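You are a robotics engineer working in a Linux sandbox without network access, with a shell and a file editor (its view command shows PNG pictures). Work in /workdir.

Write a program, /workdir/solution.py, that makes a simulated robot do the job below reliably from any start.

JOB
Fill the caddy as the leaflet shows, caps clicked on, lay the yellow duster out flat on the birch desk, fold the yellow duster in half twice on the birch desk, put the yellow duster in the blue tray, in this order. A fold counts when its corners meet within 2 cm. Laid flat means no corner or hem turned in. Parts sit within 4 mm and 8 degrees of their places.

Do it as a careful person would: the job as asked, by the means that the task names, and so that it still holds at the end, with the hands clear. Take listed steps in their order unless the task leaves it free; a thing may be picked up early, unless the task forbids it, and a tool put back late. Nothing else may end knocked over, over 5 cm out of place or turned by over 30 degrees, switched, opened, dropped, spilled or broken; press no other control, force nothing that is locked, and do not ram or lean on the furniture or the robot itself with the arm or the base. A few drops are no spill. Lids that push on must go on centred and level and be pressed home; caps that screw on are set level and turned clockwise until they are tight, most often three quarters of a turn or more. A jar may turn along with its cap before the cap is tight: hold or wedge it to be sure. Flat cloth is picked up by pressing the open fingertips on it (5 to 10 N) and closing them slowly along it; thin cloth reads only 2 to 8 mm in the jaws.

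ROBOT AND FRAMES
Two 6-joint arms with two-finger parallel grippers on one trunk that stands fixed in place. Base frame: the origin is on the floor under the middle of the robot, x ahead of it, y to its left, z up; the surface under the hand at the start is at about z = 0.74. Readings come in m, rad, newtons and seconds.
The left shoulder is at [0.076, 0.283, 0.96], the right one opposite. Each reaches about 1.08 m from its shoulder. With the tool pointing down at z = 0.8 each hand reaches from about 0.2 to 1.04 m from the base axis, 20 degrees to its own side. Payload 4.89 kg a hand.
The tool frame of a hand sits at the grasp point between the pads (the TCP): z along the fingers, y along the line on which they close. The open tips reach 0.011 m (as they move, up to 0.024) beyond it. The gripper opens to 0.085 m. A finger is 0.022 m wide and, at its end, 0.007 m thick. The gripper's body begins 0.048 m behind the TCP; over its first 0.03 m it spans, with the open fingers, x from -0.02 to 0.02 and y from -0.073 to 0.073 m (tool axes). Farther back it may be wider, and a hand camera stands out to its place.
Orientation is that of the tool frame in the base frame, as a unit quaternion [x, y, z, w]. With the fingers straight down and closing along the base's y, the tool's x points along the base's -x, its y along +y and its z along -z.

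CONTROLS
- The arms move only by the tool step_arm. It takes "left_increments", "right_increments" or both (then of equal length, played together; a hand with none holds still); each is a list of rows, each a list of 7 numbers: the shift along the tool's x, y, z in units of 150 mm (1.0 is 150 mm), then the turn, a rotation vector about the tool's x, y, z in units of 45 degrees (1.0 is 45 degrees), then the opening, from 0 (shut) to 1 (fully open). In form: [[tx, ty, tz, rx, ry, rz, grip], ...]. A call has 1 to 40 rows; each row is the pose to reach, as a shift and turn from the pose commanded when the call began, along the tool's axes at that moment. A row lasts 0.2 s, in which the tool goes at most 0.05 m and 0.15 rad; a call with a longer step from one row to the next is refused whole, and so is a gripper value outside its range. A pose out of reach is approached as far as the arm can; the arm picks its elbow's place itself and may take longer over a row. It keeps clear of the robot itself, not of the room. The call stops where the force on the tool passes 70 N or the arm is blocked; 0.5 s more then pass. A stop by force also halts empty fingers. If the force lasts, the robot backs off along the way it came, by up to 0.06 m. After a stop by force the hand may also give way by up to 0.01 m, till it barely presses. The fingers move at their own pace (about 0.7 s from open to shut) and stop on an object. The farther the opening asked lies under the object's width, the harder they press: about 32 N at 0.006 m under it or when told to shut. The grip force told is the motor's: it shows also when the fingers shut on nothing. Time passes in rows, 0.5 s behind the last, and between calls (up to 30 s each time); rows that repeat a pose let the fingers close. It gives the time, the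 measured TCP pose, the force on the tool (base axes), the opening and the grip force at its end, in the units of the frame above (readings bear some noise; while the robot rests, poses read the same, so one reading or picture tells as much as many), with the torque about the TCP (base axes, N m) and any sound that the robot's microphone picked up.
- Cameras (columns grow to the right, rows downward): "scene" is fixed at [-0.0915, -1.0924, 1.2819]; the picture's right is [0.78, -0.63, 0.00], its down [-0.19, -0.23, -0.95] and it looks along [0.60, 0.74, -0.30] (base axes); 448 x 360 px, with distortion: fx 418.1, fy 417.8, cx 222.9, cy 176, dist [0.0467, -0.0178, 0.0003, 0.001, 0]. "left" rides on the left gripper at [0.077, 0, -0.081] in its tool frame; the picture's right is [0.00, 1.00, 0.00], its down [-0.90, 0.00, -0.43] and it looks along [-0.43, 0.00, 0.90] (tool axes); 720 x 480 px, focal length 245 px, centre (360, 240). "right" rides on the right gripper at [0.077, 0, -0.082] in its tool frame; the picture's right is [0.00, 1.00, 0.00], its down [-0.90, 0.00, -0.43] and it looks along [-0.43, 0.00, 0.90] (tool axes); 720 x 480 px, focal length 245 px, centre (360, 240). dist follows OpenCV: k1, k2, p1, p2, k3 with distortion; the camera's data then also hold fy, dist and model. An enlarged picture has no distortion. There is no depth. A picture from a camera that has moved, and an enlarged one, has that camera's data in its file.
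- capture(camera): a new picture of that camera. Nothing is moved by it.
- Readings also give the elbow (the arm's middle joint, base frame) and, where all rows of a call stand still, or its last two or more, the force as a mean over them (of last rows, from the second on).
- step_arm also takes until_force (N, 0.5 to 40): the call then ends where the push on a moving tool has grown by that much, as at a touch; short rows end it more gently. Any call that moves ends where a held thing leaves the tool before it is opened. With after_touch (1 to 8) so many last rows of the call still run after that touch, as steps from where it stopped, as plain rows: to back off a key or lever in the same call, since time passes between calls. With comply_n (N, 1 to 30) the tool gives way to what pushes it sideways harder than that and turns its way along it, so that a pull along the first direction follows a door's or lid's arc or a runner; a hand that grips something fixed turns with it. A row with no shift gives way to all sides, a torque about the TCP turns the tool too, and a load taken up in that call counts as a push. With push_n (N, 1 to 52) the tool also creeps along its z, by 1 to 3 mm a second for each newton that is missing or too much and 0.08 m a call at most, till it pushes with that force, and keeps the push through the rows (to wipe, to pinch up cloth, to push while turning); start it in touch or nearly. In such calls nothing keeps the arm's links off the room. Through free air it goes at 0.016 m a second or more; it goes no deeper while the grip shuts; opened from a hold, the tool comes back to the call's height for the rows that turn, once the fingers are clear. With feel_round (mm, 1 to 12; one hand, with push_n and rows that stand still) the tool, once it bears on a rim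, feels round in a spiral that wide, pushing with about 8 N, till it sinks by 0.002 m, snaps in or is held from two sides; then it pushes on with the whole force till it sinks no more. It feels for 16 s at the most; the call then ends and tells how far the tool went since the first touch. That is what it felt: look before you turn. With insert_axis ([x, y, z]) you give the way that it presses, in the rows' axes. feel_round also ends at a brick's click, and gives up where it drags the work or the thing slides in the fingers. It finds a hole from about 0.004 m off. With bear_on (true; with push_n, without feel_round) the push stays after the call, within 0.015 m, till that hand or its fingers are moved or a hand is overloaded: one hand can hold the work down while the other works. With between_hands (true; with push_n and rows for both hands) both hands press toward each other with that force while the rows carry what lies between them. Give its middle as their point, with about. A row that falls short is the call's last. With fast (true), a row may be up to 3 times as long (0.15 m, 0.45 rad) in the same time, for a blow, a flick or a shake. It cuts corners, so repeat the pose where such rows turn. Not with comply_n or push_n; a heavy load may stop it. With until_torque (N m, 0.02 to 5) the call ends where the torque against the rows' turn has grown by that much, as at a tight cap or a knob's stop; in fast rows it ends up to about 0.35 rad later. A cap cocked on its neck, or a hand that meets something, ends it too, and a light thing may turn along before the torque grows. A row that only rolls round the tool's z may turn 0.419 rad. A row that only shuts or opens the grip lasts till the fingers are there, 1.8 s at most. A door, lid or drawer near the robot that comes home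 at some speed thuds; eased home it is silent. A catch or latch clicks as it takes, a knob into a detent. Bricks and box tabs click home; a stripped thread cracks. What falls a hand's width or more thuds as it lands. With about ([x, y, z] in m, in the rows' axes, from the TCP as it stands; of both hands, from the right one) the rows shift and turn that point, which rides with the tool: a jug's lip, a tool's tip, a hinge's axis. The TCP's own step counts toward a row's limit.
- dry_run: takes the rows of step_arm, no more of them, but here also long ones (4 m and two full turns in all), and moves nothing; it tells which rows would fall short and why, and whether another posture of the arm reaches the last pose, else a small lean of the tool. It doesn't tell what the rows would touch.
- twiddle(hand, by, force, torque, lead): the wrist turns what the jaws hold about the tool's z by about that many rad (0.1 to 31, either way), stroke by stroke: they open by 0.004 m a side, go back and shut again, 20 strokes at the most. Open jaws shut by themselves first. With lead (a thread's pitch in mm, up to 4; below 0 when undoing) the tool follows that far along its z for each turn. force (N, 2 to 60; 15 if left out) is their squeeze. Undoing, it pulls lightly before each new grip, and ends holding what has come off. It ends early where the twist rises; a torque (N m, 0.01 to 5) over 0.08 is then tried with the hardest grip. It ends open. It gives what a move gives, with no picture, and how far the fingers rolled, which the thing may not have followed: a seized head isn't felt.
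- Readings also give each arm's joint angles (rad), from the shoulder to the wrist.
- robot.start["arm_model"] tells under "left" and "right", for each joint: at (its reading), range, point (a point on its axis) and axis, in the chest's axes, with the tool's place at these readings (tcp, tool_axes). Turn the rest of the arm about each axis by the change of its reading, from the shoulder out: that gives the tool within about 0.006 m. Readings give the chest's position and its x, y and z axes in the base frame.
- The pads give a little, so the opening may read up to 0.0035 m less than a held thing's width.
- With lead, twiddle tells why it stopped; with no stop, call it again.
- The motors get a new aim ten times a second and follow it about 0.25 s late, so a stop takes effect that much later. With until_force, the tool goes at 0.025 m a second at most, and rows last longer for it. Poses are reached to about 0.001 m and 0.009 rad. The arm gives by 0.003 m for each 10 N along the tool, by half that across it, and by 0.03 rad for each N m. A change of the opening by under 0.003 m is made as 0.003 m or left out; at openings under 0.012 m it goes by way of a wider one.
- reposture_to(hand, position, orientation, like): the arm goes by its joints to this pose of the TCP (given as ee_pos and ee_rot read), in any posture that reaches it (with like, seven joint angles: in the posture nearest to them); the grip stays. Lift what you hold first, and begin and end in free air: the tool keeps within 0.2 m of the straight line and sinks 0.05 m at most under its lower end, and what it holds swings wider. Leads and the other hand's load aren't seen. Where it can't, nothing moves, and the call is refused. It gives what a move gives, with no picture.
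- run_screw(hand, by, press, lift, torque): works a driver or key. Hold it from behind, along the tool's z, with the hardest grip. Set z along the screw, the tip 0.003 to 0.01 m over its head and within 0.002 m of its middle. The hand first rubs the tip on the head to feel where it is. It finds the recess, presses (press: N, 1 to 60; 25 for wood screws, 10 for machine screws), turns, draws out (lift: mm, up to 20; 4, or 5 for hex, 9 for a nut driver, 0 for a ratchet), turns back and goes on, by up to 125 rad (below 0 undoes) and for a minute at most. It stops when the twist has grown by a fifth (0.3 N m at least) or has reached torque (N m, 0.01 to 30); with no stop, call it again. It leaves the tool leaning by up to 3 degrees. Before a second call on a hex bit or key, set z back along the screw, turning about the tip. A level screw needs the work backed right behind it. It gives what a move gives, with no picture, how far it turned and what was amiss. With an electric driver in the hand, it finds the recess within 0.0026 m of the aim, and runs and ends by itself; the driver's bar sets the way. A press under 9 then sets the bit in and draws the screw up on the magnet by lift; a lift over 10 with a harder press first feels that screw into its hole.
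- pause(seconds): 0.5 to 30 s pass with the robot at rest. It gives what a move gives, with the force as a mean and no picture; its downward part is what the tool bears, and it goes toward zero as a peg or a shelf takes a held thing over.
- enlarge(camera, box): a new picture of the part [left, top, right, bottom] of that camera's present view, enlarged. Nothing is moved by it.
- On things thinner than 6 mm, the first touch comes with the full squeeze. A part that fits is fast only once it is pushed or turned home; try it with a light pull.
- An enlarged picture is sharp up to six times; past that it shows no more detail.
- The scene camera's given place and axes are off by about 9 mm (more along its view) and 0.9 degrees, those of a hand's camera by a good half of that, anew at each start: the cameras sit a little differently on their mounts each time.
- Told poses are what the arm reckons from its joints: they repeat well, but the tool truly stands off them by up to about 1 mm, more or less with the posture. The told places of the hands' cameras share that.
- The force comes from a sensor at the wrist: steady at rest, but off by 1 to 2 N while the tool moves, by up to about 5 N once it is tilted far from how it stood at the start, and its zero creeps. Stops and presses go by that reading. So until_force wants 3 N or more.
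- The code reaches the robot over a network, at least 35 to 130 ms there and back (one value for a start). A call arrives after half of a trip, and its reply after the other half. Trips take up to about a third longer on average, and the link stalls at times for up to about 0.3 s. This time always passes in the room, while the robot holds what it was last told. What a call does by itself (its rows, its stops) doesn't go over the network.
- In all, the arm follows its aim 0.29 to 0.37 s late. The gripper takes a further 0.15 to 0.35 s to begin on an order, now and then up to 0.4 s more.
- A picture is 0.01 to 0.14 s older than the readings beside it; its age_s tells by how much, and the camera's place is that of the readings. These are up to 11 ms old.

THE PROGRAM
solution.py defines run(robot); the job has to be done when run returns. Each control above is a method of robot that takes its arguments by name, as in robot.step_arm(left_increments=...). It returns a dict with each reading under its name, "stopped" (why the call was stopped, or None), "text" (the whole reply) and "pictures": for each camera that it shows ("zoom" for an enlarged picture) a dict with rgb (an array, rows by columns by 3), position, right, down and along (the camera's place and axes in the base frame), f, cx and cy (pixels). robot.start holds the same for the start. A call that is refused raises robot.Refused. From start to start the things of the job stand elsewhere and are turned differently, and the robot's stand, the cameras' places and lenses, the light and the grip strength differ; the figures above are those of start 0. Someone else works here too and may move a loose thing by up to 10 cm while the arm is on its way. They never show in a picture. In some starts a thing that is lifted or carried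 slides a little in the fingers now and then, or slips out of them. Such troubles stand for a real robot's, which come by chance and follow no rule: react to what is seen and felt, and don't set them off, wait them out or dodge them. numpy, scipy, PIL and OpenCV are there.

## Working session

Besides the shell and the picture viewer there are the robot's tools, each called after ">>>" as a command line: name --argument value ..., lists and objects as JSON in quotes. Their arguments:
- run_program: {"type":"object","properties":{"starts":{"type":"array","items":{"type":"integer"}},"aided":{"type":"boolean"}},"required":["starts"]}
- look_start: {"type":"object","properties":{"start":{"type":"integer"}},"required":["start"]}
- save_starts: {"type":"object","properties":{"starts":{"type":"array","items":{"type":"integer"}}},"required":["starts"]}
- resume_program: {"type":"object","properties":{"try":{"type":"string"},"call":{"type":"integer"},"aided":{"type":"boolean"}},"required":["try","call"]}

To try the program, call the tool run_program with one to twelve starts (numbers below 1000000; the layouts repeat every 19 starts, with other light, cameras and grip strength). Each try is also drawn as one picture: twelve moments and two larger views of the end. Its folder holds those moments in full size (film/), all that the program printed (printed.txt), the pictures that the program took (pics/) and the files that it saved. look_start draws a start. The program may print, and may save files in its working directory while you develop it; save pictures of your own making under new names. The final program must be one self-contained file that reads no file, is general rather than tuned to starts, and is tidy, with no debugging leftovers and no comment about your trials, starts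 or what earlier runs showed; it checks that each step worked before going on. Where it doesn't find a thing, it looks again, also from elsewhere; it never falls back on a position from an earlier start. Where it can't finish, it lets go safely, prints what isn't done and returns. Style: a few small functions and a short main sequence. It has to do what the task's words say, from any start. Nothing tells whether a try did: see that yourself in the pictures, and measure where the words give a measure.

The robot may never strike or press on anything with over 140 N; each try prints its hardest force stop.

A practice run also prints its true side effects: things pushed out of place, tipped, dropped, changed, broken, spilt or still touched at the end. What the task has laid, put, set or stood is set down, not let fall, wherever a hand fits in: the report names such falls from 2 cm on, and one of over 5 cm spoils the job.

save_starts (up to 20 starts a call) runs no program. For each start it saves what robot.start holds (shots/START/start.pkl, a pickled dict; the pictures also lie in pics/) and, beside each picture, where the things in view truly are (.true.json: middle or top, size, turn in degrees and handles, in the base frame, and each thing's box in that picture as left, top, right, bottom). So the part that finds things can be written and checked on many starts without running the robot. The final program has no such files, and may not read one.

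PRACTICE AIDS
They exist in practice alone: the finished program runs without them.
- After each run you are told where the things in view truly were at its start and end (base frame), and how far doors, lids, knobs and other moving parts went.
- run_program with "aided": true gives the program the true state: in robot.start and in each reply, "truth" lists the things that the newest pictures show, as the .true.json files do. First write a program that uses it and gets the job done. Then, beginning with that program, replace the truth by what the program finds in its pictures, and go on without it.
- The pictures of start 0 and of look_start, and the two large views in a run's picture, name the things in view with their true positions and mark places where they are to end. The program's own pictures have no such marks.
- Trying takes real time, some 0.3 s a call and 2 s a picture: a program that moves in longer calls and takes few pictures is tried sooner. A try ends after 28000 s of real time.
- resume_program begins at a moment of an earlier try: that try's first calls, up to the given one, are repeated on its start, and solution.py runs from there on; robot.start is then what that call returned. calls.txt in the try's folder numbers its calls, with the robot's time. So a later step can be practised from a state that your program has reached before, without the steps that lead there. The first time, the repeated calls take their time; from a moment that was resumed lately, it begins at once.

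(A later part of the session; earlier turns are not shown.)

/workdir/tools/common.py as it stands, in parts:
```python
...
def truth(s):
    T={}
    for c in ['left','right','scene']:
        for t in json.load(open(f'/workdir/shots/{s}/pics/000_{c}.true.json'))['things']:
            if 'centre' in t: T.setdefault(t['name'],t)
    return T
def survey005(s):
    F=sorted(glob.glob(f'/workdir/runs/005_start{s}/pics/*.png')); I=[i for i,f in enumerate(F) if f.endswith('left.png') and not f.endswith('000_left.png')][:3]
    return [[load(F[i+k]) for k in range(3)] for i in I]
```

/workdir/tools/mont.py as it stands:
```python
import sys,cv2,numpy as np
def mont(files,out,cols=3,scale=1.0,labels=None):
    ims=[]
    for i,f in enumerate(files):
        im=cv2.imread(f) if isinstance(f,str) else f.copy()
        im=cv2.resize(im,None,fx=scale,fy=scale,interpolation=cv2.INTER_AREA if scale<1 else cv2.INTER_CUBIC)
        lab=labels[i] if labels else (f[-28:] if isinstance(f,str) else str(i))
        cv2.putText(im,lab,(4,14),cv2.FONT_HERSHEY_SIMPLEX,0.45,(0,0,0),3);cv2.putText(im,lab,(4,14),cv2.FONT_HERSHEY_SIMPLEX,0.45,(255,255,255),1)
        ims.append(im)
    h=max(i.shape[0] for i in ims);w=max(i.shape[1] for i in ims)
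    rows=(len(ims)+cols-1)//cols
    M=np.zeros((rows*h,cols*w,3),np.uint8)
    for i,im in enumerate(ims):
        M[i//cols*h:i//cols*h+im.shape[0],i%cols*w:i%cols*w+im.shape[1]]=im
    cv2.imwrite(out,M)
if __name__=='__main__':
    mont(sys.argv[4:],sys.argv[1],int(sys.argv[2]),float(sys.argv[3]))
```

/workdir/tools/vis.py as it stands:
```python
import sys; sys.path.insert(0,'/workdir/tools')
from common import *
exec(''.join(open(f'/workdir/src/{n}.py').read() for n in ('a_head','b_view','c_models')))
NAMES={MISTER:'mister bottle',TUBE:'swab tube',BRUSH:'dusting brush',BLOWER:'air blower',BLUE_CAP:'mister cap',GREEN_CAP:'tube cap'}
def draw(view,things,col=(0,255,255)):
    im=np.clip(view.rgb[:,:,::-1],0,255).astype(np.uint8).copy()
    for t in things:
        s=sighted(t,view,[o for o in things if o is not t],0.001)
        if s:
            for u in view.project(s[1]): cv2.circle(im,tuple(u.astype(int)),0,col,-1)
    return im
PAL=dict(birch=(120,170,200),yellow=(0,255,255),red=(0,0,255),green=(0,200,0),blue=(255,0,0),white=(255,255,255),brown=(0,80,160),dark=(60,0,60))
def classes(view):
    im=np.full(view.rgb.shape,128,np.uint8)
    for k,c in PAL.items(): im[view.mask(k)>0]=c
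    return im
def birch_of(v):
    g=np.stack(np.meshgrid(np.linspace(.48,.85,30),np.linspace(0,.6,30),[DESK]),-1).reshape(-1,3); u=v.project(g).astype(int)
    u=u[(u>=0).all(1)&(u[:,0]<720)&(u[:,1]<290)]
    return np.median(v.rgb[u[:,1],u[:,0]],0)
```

```bash
cd /workdir; cat old/g_cloth_009.py; cat tools/looks.py tools/last.py tools/common.py; cat start0/pics/000_scene.json | head -50; ls start0/pics shots/0
```

```text
# ---------------------------------------------------------------- the duster

SIDE = 0.35
PINCH = 0.03
TOUCH = DESK + 0.026


@dataclass
class Tip:
    """A point of the duster's outline that juts out, and the straight edges that leave it."""
    place: np.ndarray
    inward: np.ndarray
    angle: float
    edges: list
    corner: float = 0.0


@dataclass
class Grip:
    place: np.ndarray
    inward: np.ndarray


def cloth_outline(view):
    """The duster's outline on the desk, anticlockwise, with a point every 2 mm."""
    mask = cv2.morphologyEx(view.mask("yellow").astype(np.uint8), cv2.MORPH_CLOSE, np.ones((5, 5)))
    contours = cv2.findContours(mask, cv2.RETR_EXTERNAL, cv2.CHAIN_APPROX_NONE)[0]
    if not contours:
        return None
    points = view.on_plane(max(contours, key=cv2.contourArea)[:, 0] + 0.5, DESK + 0.002)
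    points = ndimage.gaussian_filter1d(points, 1.0, axis=0, mode="wrap")[::1 if area(points) > 0 else -1]
    closed = np.vstack([points, points[:1]])
    along = np.r_[0, np.cumsum(norm(np.diff(closed, axis=0)))]
    return np.transpose([np.interp(np.arange(0, along[-1], 0.002), along, column) for column in closed.T])


def area(outline):
    return cv2.contourArea(outline[:, :2].astype(np.float32), True)


def straight_run(points):
    """How far the points go on nearly straight from the first: the index of the last of them."""
    for count in range(6, len(points) // 2):
        chord = points[count] - points[0]
        if abs(np.cross(unit(chord), points[:count] - points[0])[:, 2]).max() > 0.003 + 0.03 * norm(chord):
            break
    return int(((points[:count] - points[0]) @ unit(points[count * 2 // 3] - points[0])).argmax())


def tips_of(outline):
    ahead, behind = (unit(np.roll(outline, k, 0) - outline) for k in (-14, 14))
    angles = np.arctan2(np.cross(ahead, behind)[:, 2], (ahead * behind).sum(1)) % (2 * np.pi)
    tips = []
    for k in np.flatnonzero((angles == ndimage.minimum_filter1d(angles, 21, mode="wrap")) & (angles < 2.6)):
        ways = np.roll(outline, -k, 0), np.roll(outline, -k - 1, 0)[::-1]
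        edges = [way[:straight_run(way) + 1] for way in ways]
        first, second = (unit(edge[min(len(edge) - 1, 25)] - edge[min(len(edge) - 2, 3)]) for edge in edges)
        angle = np.arccos(first @ second)
        corner = np.exp(-((angle - np.pi / 2) / 0.2) ** 2) * min(1, min(map(len, edges)) / 30)
        tips.append(Tip(outline[k], unit(ahead[k] + behind[k]), angle, edges, corner))
    return tips


def pairs_of(outline, tips):
    """Pairs of grips, the most promising first: the two ends of a hem, a corner and its hem, a corner and any tip."""
    pairs = []
    for tip in tips:
        first = Grip(tip.place + 0.027 * tip.inward, tip.inward)
        for edge, sense in zip(tip.edges, (1, -1)):
            end = min(tips, key=lambda other: norm(other.place - edge[-1]))
            if norm(end.place - edge[-1]) < 0.025:
                edge = edge[:norm(edge - end.place).argmin() + 1]
            length, along = norm(edge[-1] - edge[0]), unit(edge[-1] - edge[max(0, len(edge) - 30)])
            across = sense * np.cross(UP, along)
            if abs(length - SIDE) < 0.025 and end.angle < 2.0:
                inward = unit(unit(across - along) + end.inward)
                pairs.append((2 * tip.corner + end.corner + 0.5, "hem", first, Grip(edge[-1] + 0.027 * inward, inward)))
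            elif 0.17 < length < SIDE:
                pairs.append((2 * tip.corner + length, "part", first, Grip(edge[-1] - 0.015 * along + 0.024 * across, across)))
        for other in tips:
            if 0.2 < norm(other.place - tip.place) < 0.42:
                diagonal = unit(other.place - tip.place) @ tip.inward > 0.985
                pairs.append((1.5 * tip.corner - 0.4 - 0.5 * diagonal, "any", first, Grip(other.place + 0.027 * other.inward, other.inward)))
    return sorted(pairs, key=lambda pair: -pair[0])


def swung(poses, middle, z, yaw, width=None):
    """The two hands moved as one, so that the line between them has this middle, height and yaw from the y axis."""
    line = (poses["left"] - poses["right"])[:3] * (1, 1, 0)
    turn, half = yaw - wrap(heading(line) - np.pi / 2), (width or norm(line)) / 2 * towards(yaw + np.pi / 2)
    return {hand: pose(np.r_[middle[:2], z] + SIDES[hand] * half, poses[hand][YAW] + turn, poses[hand][GAP]) for hand in SIDES}


def apart(poses):
    """The gap between the two hands and their cameras, seen from above."""
    left, right = ([p[:3], p[:3] + 0.065 * attitude(p).apply([1, 0, 0])] for p in poses.values())
    return min(norm((a - b)[:2]) for a in left for b in right) - 0.125


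def hands_for(first, second, end_yaw):
    """Poses of the two hands at two grips, from which they can swing to `end_yaw`; None if there are none."""
    options = []
    for grips in ((first, second), (second, first)):
        line = grips[0].place - grips[1].place
        turn, choices = wrap(heading(line) - np.pi / 2), []
        for hand, grip, other in zip(SIDES, grips, grips[::-1]):
            yaws = (heading(grip.inward) + np.pi / 2) % np.pi + np.pi * np.arange(-2, 2)
            swing = -SIDES[hand] * 0.35
            yaws = [y for y in yaws if reaches(hand, pose((*grip.place[:2], 0.82), y)) and abs(y + end_yaw - turn - swing) < 2.55]
            choices.append([pose((*grip.place[:2], TOUCH + 0.003), y, PINCH) for y in yaws])
            forward = unit((grip.place - (0.06, 0.42 * SIDES[hand], 0)) * (1, 1, 0))
            offset = other.place - grip.place
            if offset @ forward < 0.08 and -SIDES[hand] * np.cross(forward, offset)[2] < 0.11 + 0.05 * (offset @ forward < -0.05):
                choices[-1] = []
        for left in choices[0]:
            for right in choices[1]:
                poses = {"left": left, "right": right}
                if abs(turn) < 1.75 and apart(poses) > 0:
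                    options.append((min(apart(poses), 0.06) - 0.1 * abs(turn) - 0.003 * (abs(left[YAW]) + abs(right[YAW])), poses, grips))
    return max(options, key=lambda option: option[0])[1:] if options else None


def together(arms, steps, **options):
    return arms.move(**{hand: [step[hand] for step in steps] for hand in steps[0]}, **options)


def pinch(arms, poses, shifts):
    """Press the open fingertips on the cloth and close them slowly, each hand shifting by its shift. True if all hold."""
    poses = dict(poses)
    for attempt in range(3):
        if not together(arms, [{h: but(p, z=0.82) for h, p in poses.items()}, poses]):
            return False
        start = {hand: arms.aim[hand] for hand in poses}
        together(arms, [{h: but(p, shifts[h] * p[GAP] / 2 * part, gap=p[GAP] * (1 - part)) for h, p in start.items()}
                        for part in (0, 0, *np.linspace(0, 1, 9), 1)], push_n=8)
        together(arms, [{hand: but(arms.aim[hand], 0.006 * UP) for hand in poses}])
        log('PINCH', attempt, [(h[0], arms.now[h + '_opening'], arms.now[h + '_grasp_force']) for h in poses])  # dev
        poses = {h: but(p, 0.006 * shifts[h], gap=p[GAP] + 0.008) for h, p in poses.items() if arms.now[h + "_opening"] < 0.0014}
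        if not poses:
            return True
    return False


def let_go(arms, hands, sweeps=None):
    """Open just over the cloth, stroke the pinched pleat out along the sweep, and rise."""
    here = {hand: arms.aim[hand] for hand in hands}
    sweeps = sweeps or {hand: np.zeros(3) for hand in hands}
    together(arms, [{h: but(p, sweeps[h] * part, gap=gap) for h, p in here.items()}
                    for part, gap in ((0.1, 0.014), (0.2, 0.028), (0.3, 0.04), (0.5, 0.04), (0.75, 0.04), (1, 0.04))]
             + [{h: but(p, sweeps[h], z=0.84, gap=0.04) for h, p in here.items()}])


def look_down(arms, middle):
    together(arms, [{hand: but(arms.aim[hand], z=max(arms.aim[hand][Z], 0.84)) for hand in SIDES},
                    {"left": pose((middle[0] - 0.02, middle[1], 1.14)), "right": pose((0.5, middle[1] - 0.4, 1.0), gap=PINCH)}])
    return arms.look([135, 0, 585, 300])


def free_square(arms):
    """The middle of the clearest patch of desk on which the open duster is within reach."""
    look_down(arms, (0.64, 0.05))
    view = arms.look()
    grid = np.stack(np.meshgrid(np.arange(0.3, 1.0, 0.005), np.arange(-0.45, 0.6, 0.005), [DESK], indexing="ij"), -1)[:, :, 0]
    free = ndimage.binary_closing(view.shows("birch", grid) + view.shows("yellow", grid) > 0, np.ones((3, 3))) | (grid[..., 0] > 0.82)
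    room = ndimage.distance_transform_cdt(free) * 0.005
    within = (grid[..., 0] < 0.655) & (abs(grid[..., 1] - 0.05) < 0.15)
    best = np.argmax(np.where(within, ndimage.uniform_filter(room, 5) - 0.1 * abs(grid[..., 0] - 0.64), -1))
    log('square', r3(grid.reshape(-1, 3)[best]), room.flat[best])  # dev
    return grid.reshape(-1, 3)[best]


def trail_out(arms, tips, middle):
    """Lift the duster by one tip and trail it over the desk, so that its lowest corner comes to lie alone."""
    tips = [t for t in tips if reaches("left", pose((*t.place[:2], 0.84)))] or tips
    tip = max(tips, key=lambda t: t.corner + 0.3 * RANDOM.random() - 0.2 * t.angle)
    yaw = heading(tip.inward) % np.pi - np.pi / 2
    start = pose((*(tip.place + 0.03 * tip.inward)[:2], TOUCH + 0.004), yaw, 0.04)
    arms.move(left=[but(start, z=0.9)])
    if pinch(arms, {"left": start}, {"left": tip.inward}):
        y = middle[1]
        way = ((0.34, y - 0.13, 1.16), (0.34, y - 0.13, 1.05), (middle[0], y - 0.12, 0.81), (middle[0] + 0.16, y + 0.14, TOUCH + 0.012))
        arms.move(left=[but(arms.aim["left"], z=0.92)] + [pose(place, 0.0, 0.0) for place in way])
    let_go(arms, ["left"])
    return towards(0.9)


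def spread(arms, poses, grips, kind, middle, yaw):
    """Lift the duster by two grips, let it hang free in front of the desk and draw it onto the desk."""
    together(arms, [{hand: but(poses[hand], z=0.88) for hand in SIDES}])
    if not pinch(arms, poses, {hand: grip.inward for hand, grip in zip(SIDES, grips)}):
        return let_go(arms, SIDES)
    held = dict(arms.aim)
    centre, turn = (held["left"] + held["right"])[:2] / 2, wrap(heading(held["left"] - held["right"]) - np.pi / 2)
    front = np.array([0.35, middle[1] - 0.15 * yaw])
    together(arms, [swung(held, centre, 0.82, turn)] + [swung(held, centre + (front - centre) * part, 0.84 + 0.3 * min(1, 1.4 * part),
                                                              turn * (1 - part)) for part in (0.25, 0.5, 0.75, 1)])
    width = norm(arms.aim["left"][:2] - arms.aim["right"][:2])
    if kind == "any":
        together(arms, [swung(held, front, 1.14, 0, min(0.44, width + 0.12))], step=0.004, until_force=3)
        width = norm(arms.aim["left"][:2] - arms.aim["right"][:2]) - 0.006
    log('HANG', kind, round(width, 3), [(arms.now[h + '_opening'], arms.now[h + '_grasp_force'], arms.now[h + '_contact_force']) for h in SIDES], true('yellow duster') and true('yellow duster')['own_corners'])  # dev
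    end = middle[:2] + (SIDE / 2 - 0.022 - abs(np.sin(yaw)) * width / 4, 0)
    together(arms, [swung(held, front, 1.07, 0, width), swung(held, end - 0.1 * towards(yaw)[:2], 0.82, yaw, width),
                    swung(held, end, TOUCH + 0.005, yaw, width)])
    across = {h: SIDES[h] * towards(yaw + np.pi / 2) * abs(g.inward @ towards(turn + np.pi / 2)) for h, g in zip(SIDES, grips)}
    let_go(arms, SIDES, {h: 0.04 * unit(across[h] + towards(yaw) * abs(g.inward @ towards(turn))) for h, g in zip(SIDES, grips)})


def is_flat(outline, tips):
    return abs(area(outline)) > 0.96 * SIDE ** 2 and sum(tip.corner > 0.7 for tip in tips) == 4


def lay_flat(arms, middle, rounds=7):
    drawn = None
    for attempt in range(rounds + 1):
        view = look_down(arms, middle)
        outline = cloth_outline(view)
        tips = tips_of(outline)
        d = true('yellow duster'); log('LOOK', attempt, 'call', CALLS[0], 'area', round(area(outline) / SIDE ** 2, 3), d and (d['lies_open'], d['top_z'], d['own_corners']), [(r3(t.place[:2]), round(np.degrees(t.angle)), round(t.corner, 2)) for t in tips])  # dev
        snap(view, f'look{attempt}'); pickle.dump((View.mount, View.birch, middle), open('calib.pkl', 'wb'))  # dev
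        if is_flat(outline, tips) or attempt == rounds:
            return outline
        if drawn is not None:
            min(tips, key=lambda tip: tip.place @ drawn).corner += 0.4
        plan = None
        for worth, kind, first, second in pairs_of(outline, tips) if drawn is not None else []:
            on_left = 1 if (first.place - second.place)[1] > 0 else -1
            yaw = 0.0 if kind == "hem" else 0.3 * on_left
            plan = worth > 0.3 and hands_for(first, second, yaw)
            log('  pair', round(worth, 2), kind, r3(first.place[:2]), r3(second.place[:2]), bool(plan))  # dev
            if plan or worth <= 0.3:
                break
        if plan:
            snap(view, f'look{attempt}', lines=[(g.place - 0.015 * g.inward, g.place + 0.015 * g.inward) for g in plan[1]])  # dev
            spread(arms, *plan, kind, middle, yaw)
            drawn = towards(yaw)
        else:
            drawn = trail_out(arms, tips, middle)


import sys,glob,cv2,numpy as np,re
sys.path.insert(0,'/workdir/tools')
from mont import mont
run=sys.argv[1]; n=int(sys.argv[2]); ims=[];labs=[]
for s in sys.argv[3:]:
    acts={}; k=-1
    for l in open(f'/workdir/runs/{run}_start{s}/log.txt'):
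        if l.startswith('LOOK'): k=int(l.split()[1]); acts[k]=''
        elif l.startswith('HANG') and k>=0: acts[k]+=' '+l.split()[1][:4]+('H' if 'True' in l else '')
        elif l.startswith('PINCH') and k>=0 and l.split()[1]!='0': acts[k]+='r'
        elif 'stopped' in l and k>=0 and '!' not in acts[k]: acts[k]+='!'
    for k in range(n):
        im=cv2.imread(f'/workdir/runs/{run}_start{s}/look{k}.jpg')
        ims.append(np.zeros((420,460,3),np.uint8) if im is None else im[40:460,130:590]); labs.append(f'{s}/{k}'+acts.get(k,''))
mont(ims,'/workdir/view/m.png',n,min(0.6,4.1/n),labs)
import sys,glob,cv2; sys.path.insert(0,'/workdir/tools')
from mont import mont
d=sorted(glob.glob('/workdir/runs/*'))[-1]
print(''.join(l[:260]+('\n' if len(l)>260 else '') for l in open(d+'/log.txt') if not l.startswith('  #') or 'stopp' in l))
F=sorted(glob.glob(d+'/pics/*zoom*.png')); n=int(sys.argv[1])
mont([cv2.imread(f) for f in F[-n:]],'/workdir/view/m.png',min(n,3),0.7)
import json,cv2,numpy as np,glob,sys,pickle
sys.path.insert(0,'/workdir/tools')
from mont import mont
def load(f):
    j=json.load(open(f[:-4]+'.json')); p={k:(np.array(v) if isinstance(v,list) else v) for k,v in j.items()}
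    p['rgb']=cv2.imread(f)[:,:,::-1].copy(); return p
def truth(s):
    T={}
    for c in ['left','right','scene']:
        for t in json.load(open(f'/workdir/shots/{s}/pics/000_{c}.true.json'))['things']:
            if 'centre' in t: T.setdefault(t['name'],t)
    return T
def survey005(s):
    F=sorted(glob.glob(f'/workdir/runs/005_start{s}/pics/*.png')); I=[i for i,f in enumerate(F) if f.endswith('left.png') and not f.endswith('000_left.png')][:3]
    return [[load(F[i+k]) for k in range(3)] for i in I]
{"position": [-0.0915, -1.0924, 1.2819], "right": [0.7755, -0.6314, 0.0], "down": [-0.1909, -0.2345, -0.9532], "along": [0.6018, 0.7392, -0.3024], "f": 418.1, "cx": 222.9, "cy": 176.0, "fy": 417.8, "dist": [0.0467, -0.0178, 0.0003, 0.001, 0], "model": "radial", "age_s": 0.026}shots/0:
pics
start.pkl

start0/pics:
000_left.json
000_left.png
000_right.json
000_right.png
000_scene.json
000_scene.png
```

View /workdir/start0/pics/000_left.png

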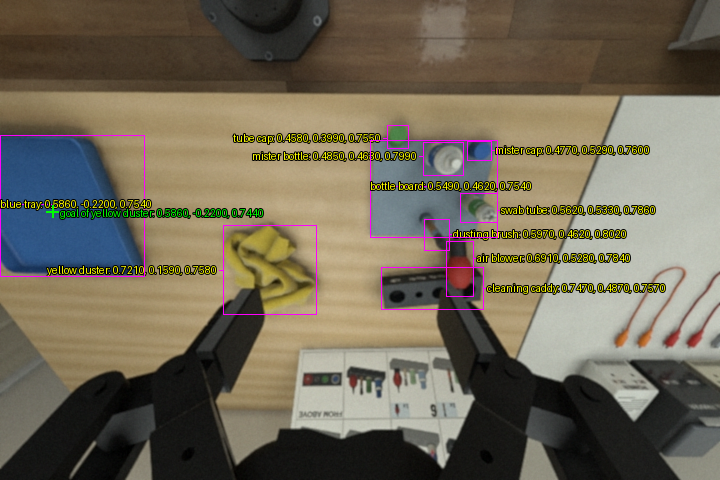

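```bash
cd /workdir; cat tools/truth.py | head -30; python3 - <<'E'
import sys; sys.path.insert(0,'tools')
from common import *
T=truth(0)
for k,v in T.items(): print(k,v)
E
cat tools/t_find.py; ls runs | tr '\n' ' '
```

```text
import json,sys,glob,pickle
for s in range(19):
    seen={}
    for c in ['left','right','scene']:
        for t in json.load(open(f'shots/{s}/pics/000_{c}.true.json'))['things']:
            k=t['name']+('_top' if 'top' in t else '')
            seen.setdefault(k,t)
    st=pickle.load(open(f'shots/{s}/start.pkl','rb'))
    print('==',s, st['left_ee_pos'], st['right_ee_pos'], st['chest position'])
    for k,t in seen.items():
        if 'corners' in t: print('  ',k,t['centre'],t['top_z'],t['lies_open'])
        elif 'top' in t: pass
        else: print('  ',k,t['centre'],t['size'],t['yaw'],t['tilt'],t['foot_top_z'])
cleaning caddy {'name': 'cleaning caddy', 'centre': [0.747, 0.487, 0.757], 'size': [0.196, 0.06, 0.034], 'yaw': -83.0, 'tilt': 0, 'foot_top_z': [0.74, 0.774], 'box': [381, 267, 483, 309]}
mister bottle {'name': 'mister bottle', 'centre': [0.485, 0.463, 0.799], 'size': [0.037, 0.037, 0.106], 'yaw': -169.0, 'tilt': 0, 'foot_top_z': [0.746, 0.852], 'box': [423, 142, 463, 175]}
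swab tube {'name': 'swab tube', 'centre': [0.562, 0.533, 0.786], 'size': [0.027, 0.027, 0.081], 'yaw': -172.0, 'tilt': 0, 'foot_top_z': [0.746, 0.827], 'box': [460, 193, 497, 222]}
dusting brush {'name': 'dusting brush', 'centre': [0.597, 0.462, 0.802], 'size': [0.018, 0.018, 0.112], 'yaw': -90.0, 'tilt': 0, 'foot_top_z': [0.746, 0.858], 'box': [424, 219, 449, 250]}
air blower {'name': 'air blower', 'centre': [0.691, 0.528, 0.784], 'size': [0.047, 0.047, 0.118], 'yaw': 111.0, 'tilt': 57, 'foot_top_z': [0.725, 0.843], 'box': [446, 241, 473, 296]}
mister cap {'name': 'mister cap', 'centre': [0.477, 0.529, 0.76], 'size': [0.026, 0.026, 0.028], 'yaw': -55.0, 'tilt': 0, 'foot_top_z': [0.746, 0.774], 'box': [467, 141, 491, 160]}
tube cap {'name': 'tube cap', 'centre': [0.458, 0.399, 0.755], 'size': [0.029, 0.029, 0.022], 'yaw': -103.0, 'tilt': 21, 'foot_top_z': [0.739, 0.772], 'box': [387, 125, 408, 148]}
yellow duster {'name': 'yellow duster', 'centre': [0.721, 0.159, 0.758], 'corners': [[0.61, 0.173, 0.753], [0.637, 0.092, 0.757], [0.834, 0.077, 0.742], [0.784, 0.23, 0.749]], 'top_z': 0.808, 'own_corners': [[0.677, 0.141, 0.741], [0.635, 0.211, 0.764], [0.811, 0.152, 0.744], [0.834, 0.077, 0.742]], 'lies_open': 0.21, 'box': [223, 225, 316, 314]}
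blue tray {'name': 'blue tray', 'centre': [0.586, -0.22, 0.754], 'size': [0.252, 0.252, 0.028], 'yaw': -91.0, 'tilt': 0, 'foot_top_z': [0.74, 0.768], 'box': [0, 135, 144, 276]}
bottle board {'name': 'bottle board', 'centre': [0.549, 0.462, 0.754], 'size': [0.2, 0.17, 0.028], 'yaw': -90.0, 'tilt': 0, 'foot_top_z': [0.74, 0.768], 'box': [370, 140, 497, 237]}
exec(open('/workdir/tools/vis.py').read())
import time
LOG=[]
def log(*a): LOG.append(' '.join(map(str,a)).replace('np.float64','').replace('np.float32',''))
ims=[]
for s in map(int,sys.argv[1:]):
    S=survey005(s); View.mount=np.zeros(6); View.birch=birch_of(View(S[0][0])); T=truth(s); t0=time.time()
    V=[View(v[0]) for v in S]
    c=calibrate([View(v[1]) for v in S]); met=0
    if c is None: print(s,'FAIL',LOG[-4:]); continue
    print(s,'caddy',np.round((c.middle[:2]-T['cleaning caddy']['centre'][:2])*1e3,1),round(np.degrees(wrap(c.yaw-np.radians(T['cleaning caddy']['yaw']))),1),LOG[-1][-20:],round(time.time()-t0,1))
    O=[c]; [v.explain(c.hull(0.008),('dark','brown')) for v in V]
    for so in (BLOWER,MISTER,TUBE,BRUSH,BLUE_CAP,GREEN_CAP):
        p=find_part(so,V,O); t=T[NAMES[so]]
        if p is None: print('   MISSING',LOG[-1]); continue
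        [v.explain(p.hull(0.002),{*so.paints,'dark'}-{None}) for v in V]; O.append(p); e=p.at(so.length/2)-t['centre']
        if norm(e)>0.007 or abs(np.degrees(p.tilt)-t['tilt'])>10: print('   ',np.round(e*1e3,1),t['tilt'],LOG[-1])
    ims.append(draw(V[1],O)[40:320,170:570])
mont(ims,'/workdir/view/m.png',4,1)
002_start2 003_start2 004_start1 004_start2 004_start3 004_start4 005_start0 005_start1 005_start15 005_start16 005_start17 005_start18 005_start2 005_start3 005_start5 005_start6 005_start8 005_start9 006_start6 007_start6 008_start6 009_start0 009_start1 009_start10 009_start12 009_start16 009_start17 009_start2 009_start3 009_start4 009_start6 009_start7 009_start8 010_start0 011_start0 012_start0 013_start0 014_start0 015_start0 015_start1 015_start10 015_start11 015_start12 015_start13 015_start16 015_start17 015_start2 015_start4 015_start7 015_start8 
```

```bash
cd /workdir; cat tools/vis.py; python3 - <<'E'
import sys; sys.path.insert(0,'tools')
from common import *
for s in range(19):
    T=truth(s); print('==',s, end=' ')
    for k,a in (('cleaning caddy','cad'),('bottle board','brd'),('mister bottle','M'),('swab tube','T'),('dusting brush','Br'),('air blower','Bl'),('mister cap','bc'),('tube cap','gc')):
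        t=T.get(k)
        if t: print(a,[int(round(1000*v)) for v in t['centre']], (f"y{t['yaw']:.0f}" if a in('cad','brd') else '')+(f"t{t['tilt']}" if t['tilt'] else ''),end=' | ')
    print()
E
```

```text
import sys; sys.path.insert(0,'/workdir/tools')
from common import *
exec(''.join(open(f'/workdir/src/{n}.py').read() for n in ('a_head','b_view','c_models')))
NAMES={MISTER:'mister bottle',TUBE:'swab tube',BRUSH:'dusting brush',BLOWER:'air blower',BLUE_CAP:'mister cap',GREEN_CAP:'tube cap'}
def draw(view,things,col=(0,255,255)):
    im=np.clip(view.rgb[:,:,::-1],0,255).astype(np.uint8).copy()
    for t in things:
        s=sighted(t,view,[o for o in things if o is not t],0.001)
        if s:
            for u in view.project(s[1]): cv2.circle(im,tuple(u.astype(int)),0,col,-1)
    return im
PAL=dict(birch=(120,170,200),yellow=(0,255,255),red=(0,0,255),green=(0,200,0),blue=(255,0,0),white=(255,255,255),brown=(0,80,160),dark=(60,0,60))
def classes(view):
    im=np.full(view.rgb.shape,128,np.uint8)
    for k,c in PAL.items(): im[view.mask(k)>0]=c
    return im
def birch_of(v):
    g=np.stack(np.meshgrid(np.linspace(.48,.85,30),np.linspace(0,.6,30),[DESK]),-1).reshape(-1,3); u=v.project(g).astype(int)
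    u=u[(u>=0).all(1)&(u[:,0]<720)&(u[:,1]<290)]
    return np.median(v.rgb[u[:,1],u[:,0]],0)
== 0 cad [747, 487, 757] y-83 | brd [549, 462, 754] y-90 | M [485, 463, 799]  | T [562, 533, 786]  | Br [597, 462, 802]  | Bl [691, 528, 784] t57 | bc [477, 529, 760]  | gc [458, 399, 755] t21 | 
== 1 cad [796, 475, 757] y-72 | brd [609, 471, 754] y-92 | M [634, 560, 799]  | T [689, 523, 786]  | Br [657, 469, 802]  | Bl [537, 572, 805]  | bc [675, 427, 760]  | gc [573, 367, 756] t24 | 
== 2 cad [714, 375, 757] y-91 | brd [549, 362, 754] y-90 | M [553, 541, 759] t90 | T [559, 375, 786]  | Br [597, 362, 802]  | Bl [505, 296, 805]  | bc [488, 411, 760]  | gc [468, 359, 757]  | 
== 3 cad [741, 479, 757] y-107 | brd [544, 411, 754] y-91 | M [449, 586, 759] t90 | T [597, 491, 786]  | Br [592, 410, 802]  | Bl [462, 315, 805]  | bc [520, 437, 760]  | gc [467, 408, 757]  | 
== 4 cad [754, 460, 757] y-87 | brd [548, 416, 754] y-93 | M [583, 513, 799]  | T [525, 440, 786]  | Br [596, 413, 802]  | Bl [502, 327, 805]  | bc [451, 425, 757] t16 | gc [511, 524, 755] t21 | 
== 5 cad [732, 457, 757] y-76 | brd [543, 414, 754] y-90 | M [690, 358, 773] t72 | T [544, 493, 786]  | Br [591, 414, 802]  | Bl [560, 240, 763] t85 | bc [452, 513, 757] t18 | gc [484, 444, 757]  | 
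== 6 cad [758, 460, 757] y112 | brd [549, 362, 754] y-90 | M [703, 370, 759] t90 | T [553, 512, 754] t90 | Br [597, 362, 802]  | Bl [474, 311, 805]  | bc [530, 446, 760]  | gc [481, 375, 757]  | 
== 7 cad [778, 483, 757] y82 | brd [583, 416, 754] y-88 | M [633, 352, 799]  | T [588, 400, 786]  | Br [631, 418, 802]  | Bl [508, 354, 805]  | bc [603, 480, 760]  | gc [528, 459, 757]  | 
== 8 cad [741, 424, 757] y-99 | brd [549, 412, 754] y-90 | M [592, 502, 799]  | T [555, 403, 786]  | Br [597, 412, 802]  | Bl [505, 346, 805]  | bc [481, 536, 753] t89 | gc [646, 419, 754] t15 | 
== 9 cad [732, 553, 757] y-86 | brd [546, 467, 754] y-87 | M [551, 519, 799]  | T [494, 512, 786]  | Br [594, 470, 802]  | Bl [498, 291, 763] t85 | bc [457, 565, 757] t19 | gc [542, 404, 757]  | 
== 10 cad [795, 317, 757] y-61 | brd [599, 312, 754] y-90 | M [647, 246, 799]  | T [627, 350, 786]  | Br [647, 312, 802]  | Bl [530, 251, 805]  | bc [605, 398, 760]  | gc [518, 413, 755] t18 | 
== 11 cad [734, 475, 757] y-109 | brd [525, 461, 754] y-86 | M [577, 399, 799]  | T [598, 542, 786]  | Br [573, 465, 802]  | Bl [474, 386, 805]  | bc [473, 524, 760]  | gc [477, 458, 757]  | 
== 12 cad [735, 439, 757] y-67 | brd [526, 406, 754] y-85 | M [580, 345, 799]  | T [599, 498, 786]  | Br [574, 411, 802]  | Bl [538, 476, 805]  | bc [493, 323, 760]  | gc [495, 387, 757]  | 
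== 13 cad [732, 481, 757] y58 | brd [537, 410, 754] y-88 | M [587, 346, 799]  | T [593, 453, 786]  | Br [585, 412, 802]  | Bl [495, 343, 805]  | bc [457, 490, 760]  | gc [518, 499, 757]  | 
== 14 cad [735, 507, 757] y-50 | brd [543, 413, 754] y-90 | M [599, 501, 799]  | T [519, 506, 786]  | Br [591, 413, 802]  | Bl [612, 363, 805]  | bc [543, 415, 760]  | gc [495, 413, 757]  | 
== 15 cad [736, 446, 757] y54 | brd [549, 362, 754] y-90 | M [705, 307, 758] t90 | T [529, 411, 786]  | Br [597, 362, 802]  | Bl [480, 183, 763] t85 | bc [516, 471, 757] t20 | gc [456, 347, 755] t18 | 
== 16 cad [799, 459, 757] y72 | brd [599, 362, 754] y-90 | M [667, 418, 799]  | T [575, 449, 786]  | Br [647, 362, 802]  | Bl [522, 272, 805]  | bc [484, 410, 753] t90 | gc [608, 372, 757]  | 
== 17 cad [708, 496, 757] y96 | brd [549, 412, 754] y-90 | M [597, 346, 799]  | T [556, 496, 786]  | Br [597, 412, 802]  | Bl [505, 346, 805]  | bc [453, 525, 753] t89 | gc [453, 452, 754] t15 | 
== 18 cad [736, 378, 757] y-98 | brd [534, 358, 754] y-82 | M [614, 319, 799]  | T [651, 471, 753] t90 | Br [581, 364, 802]  | Bl [466, 255, 805]  | bc [539, 434, 760]  | gc [486, 351, 757]  | 
```

```bash
cd /workdir; python3 - <<'E'
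import sys; sys.path.insert(0,'tools')
from common import *
ims=[];labs=[]
for s in (0,2,3,5,6,8,9,15,16,17,18):
    S=survey005(s); ims.append(S[1][1]['rgb'][:,:,::-1]); labs.append(str(s))
print(ims[0].shape)
mont(ims,'/workdir/view/m.png',3,0.75,labs)
E
```

```text
(480, 720, 3)
```

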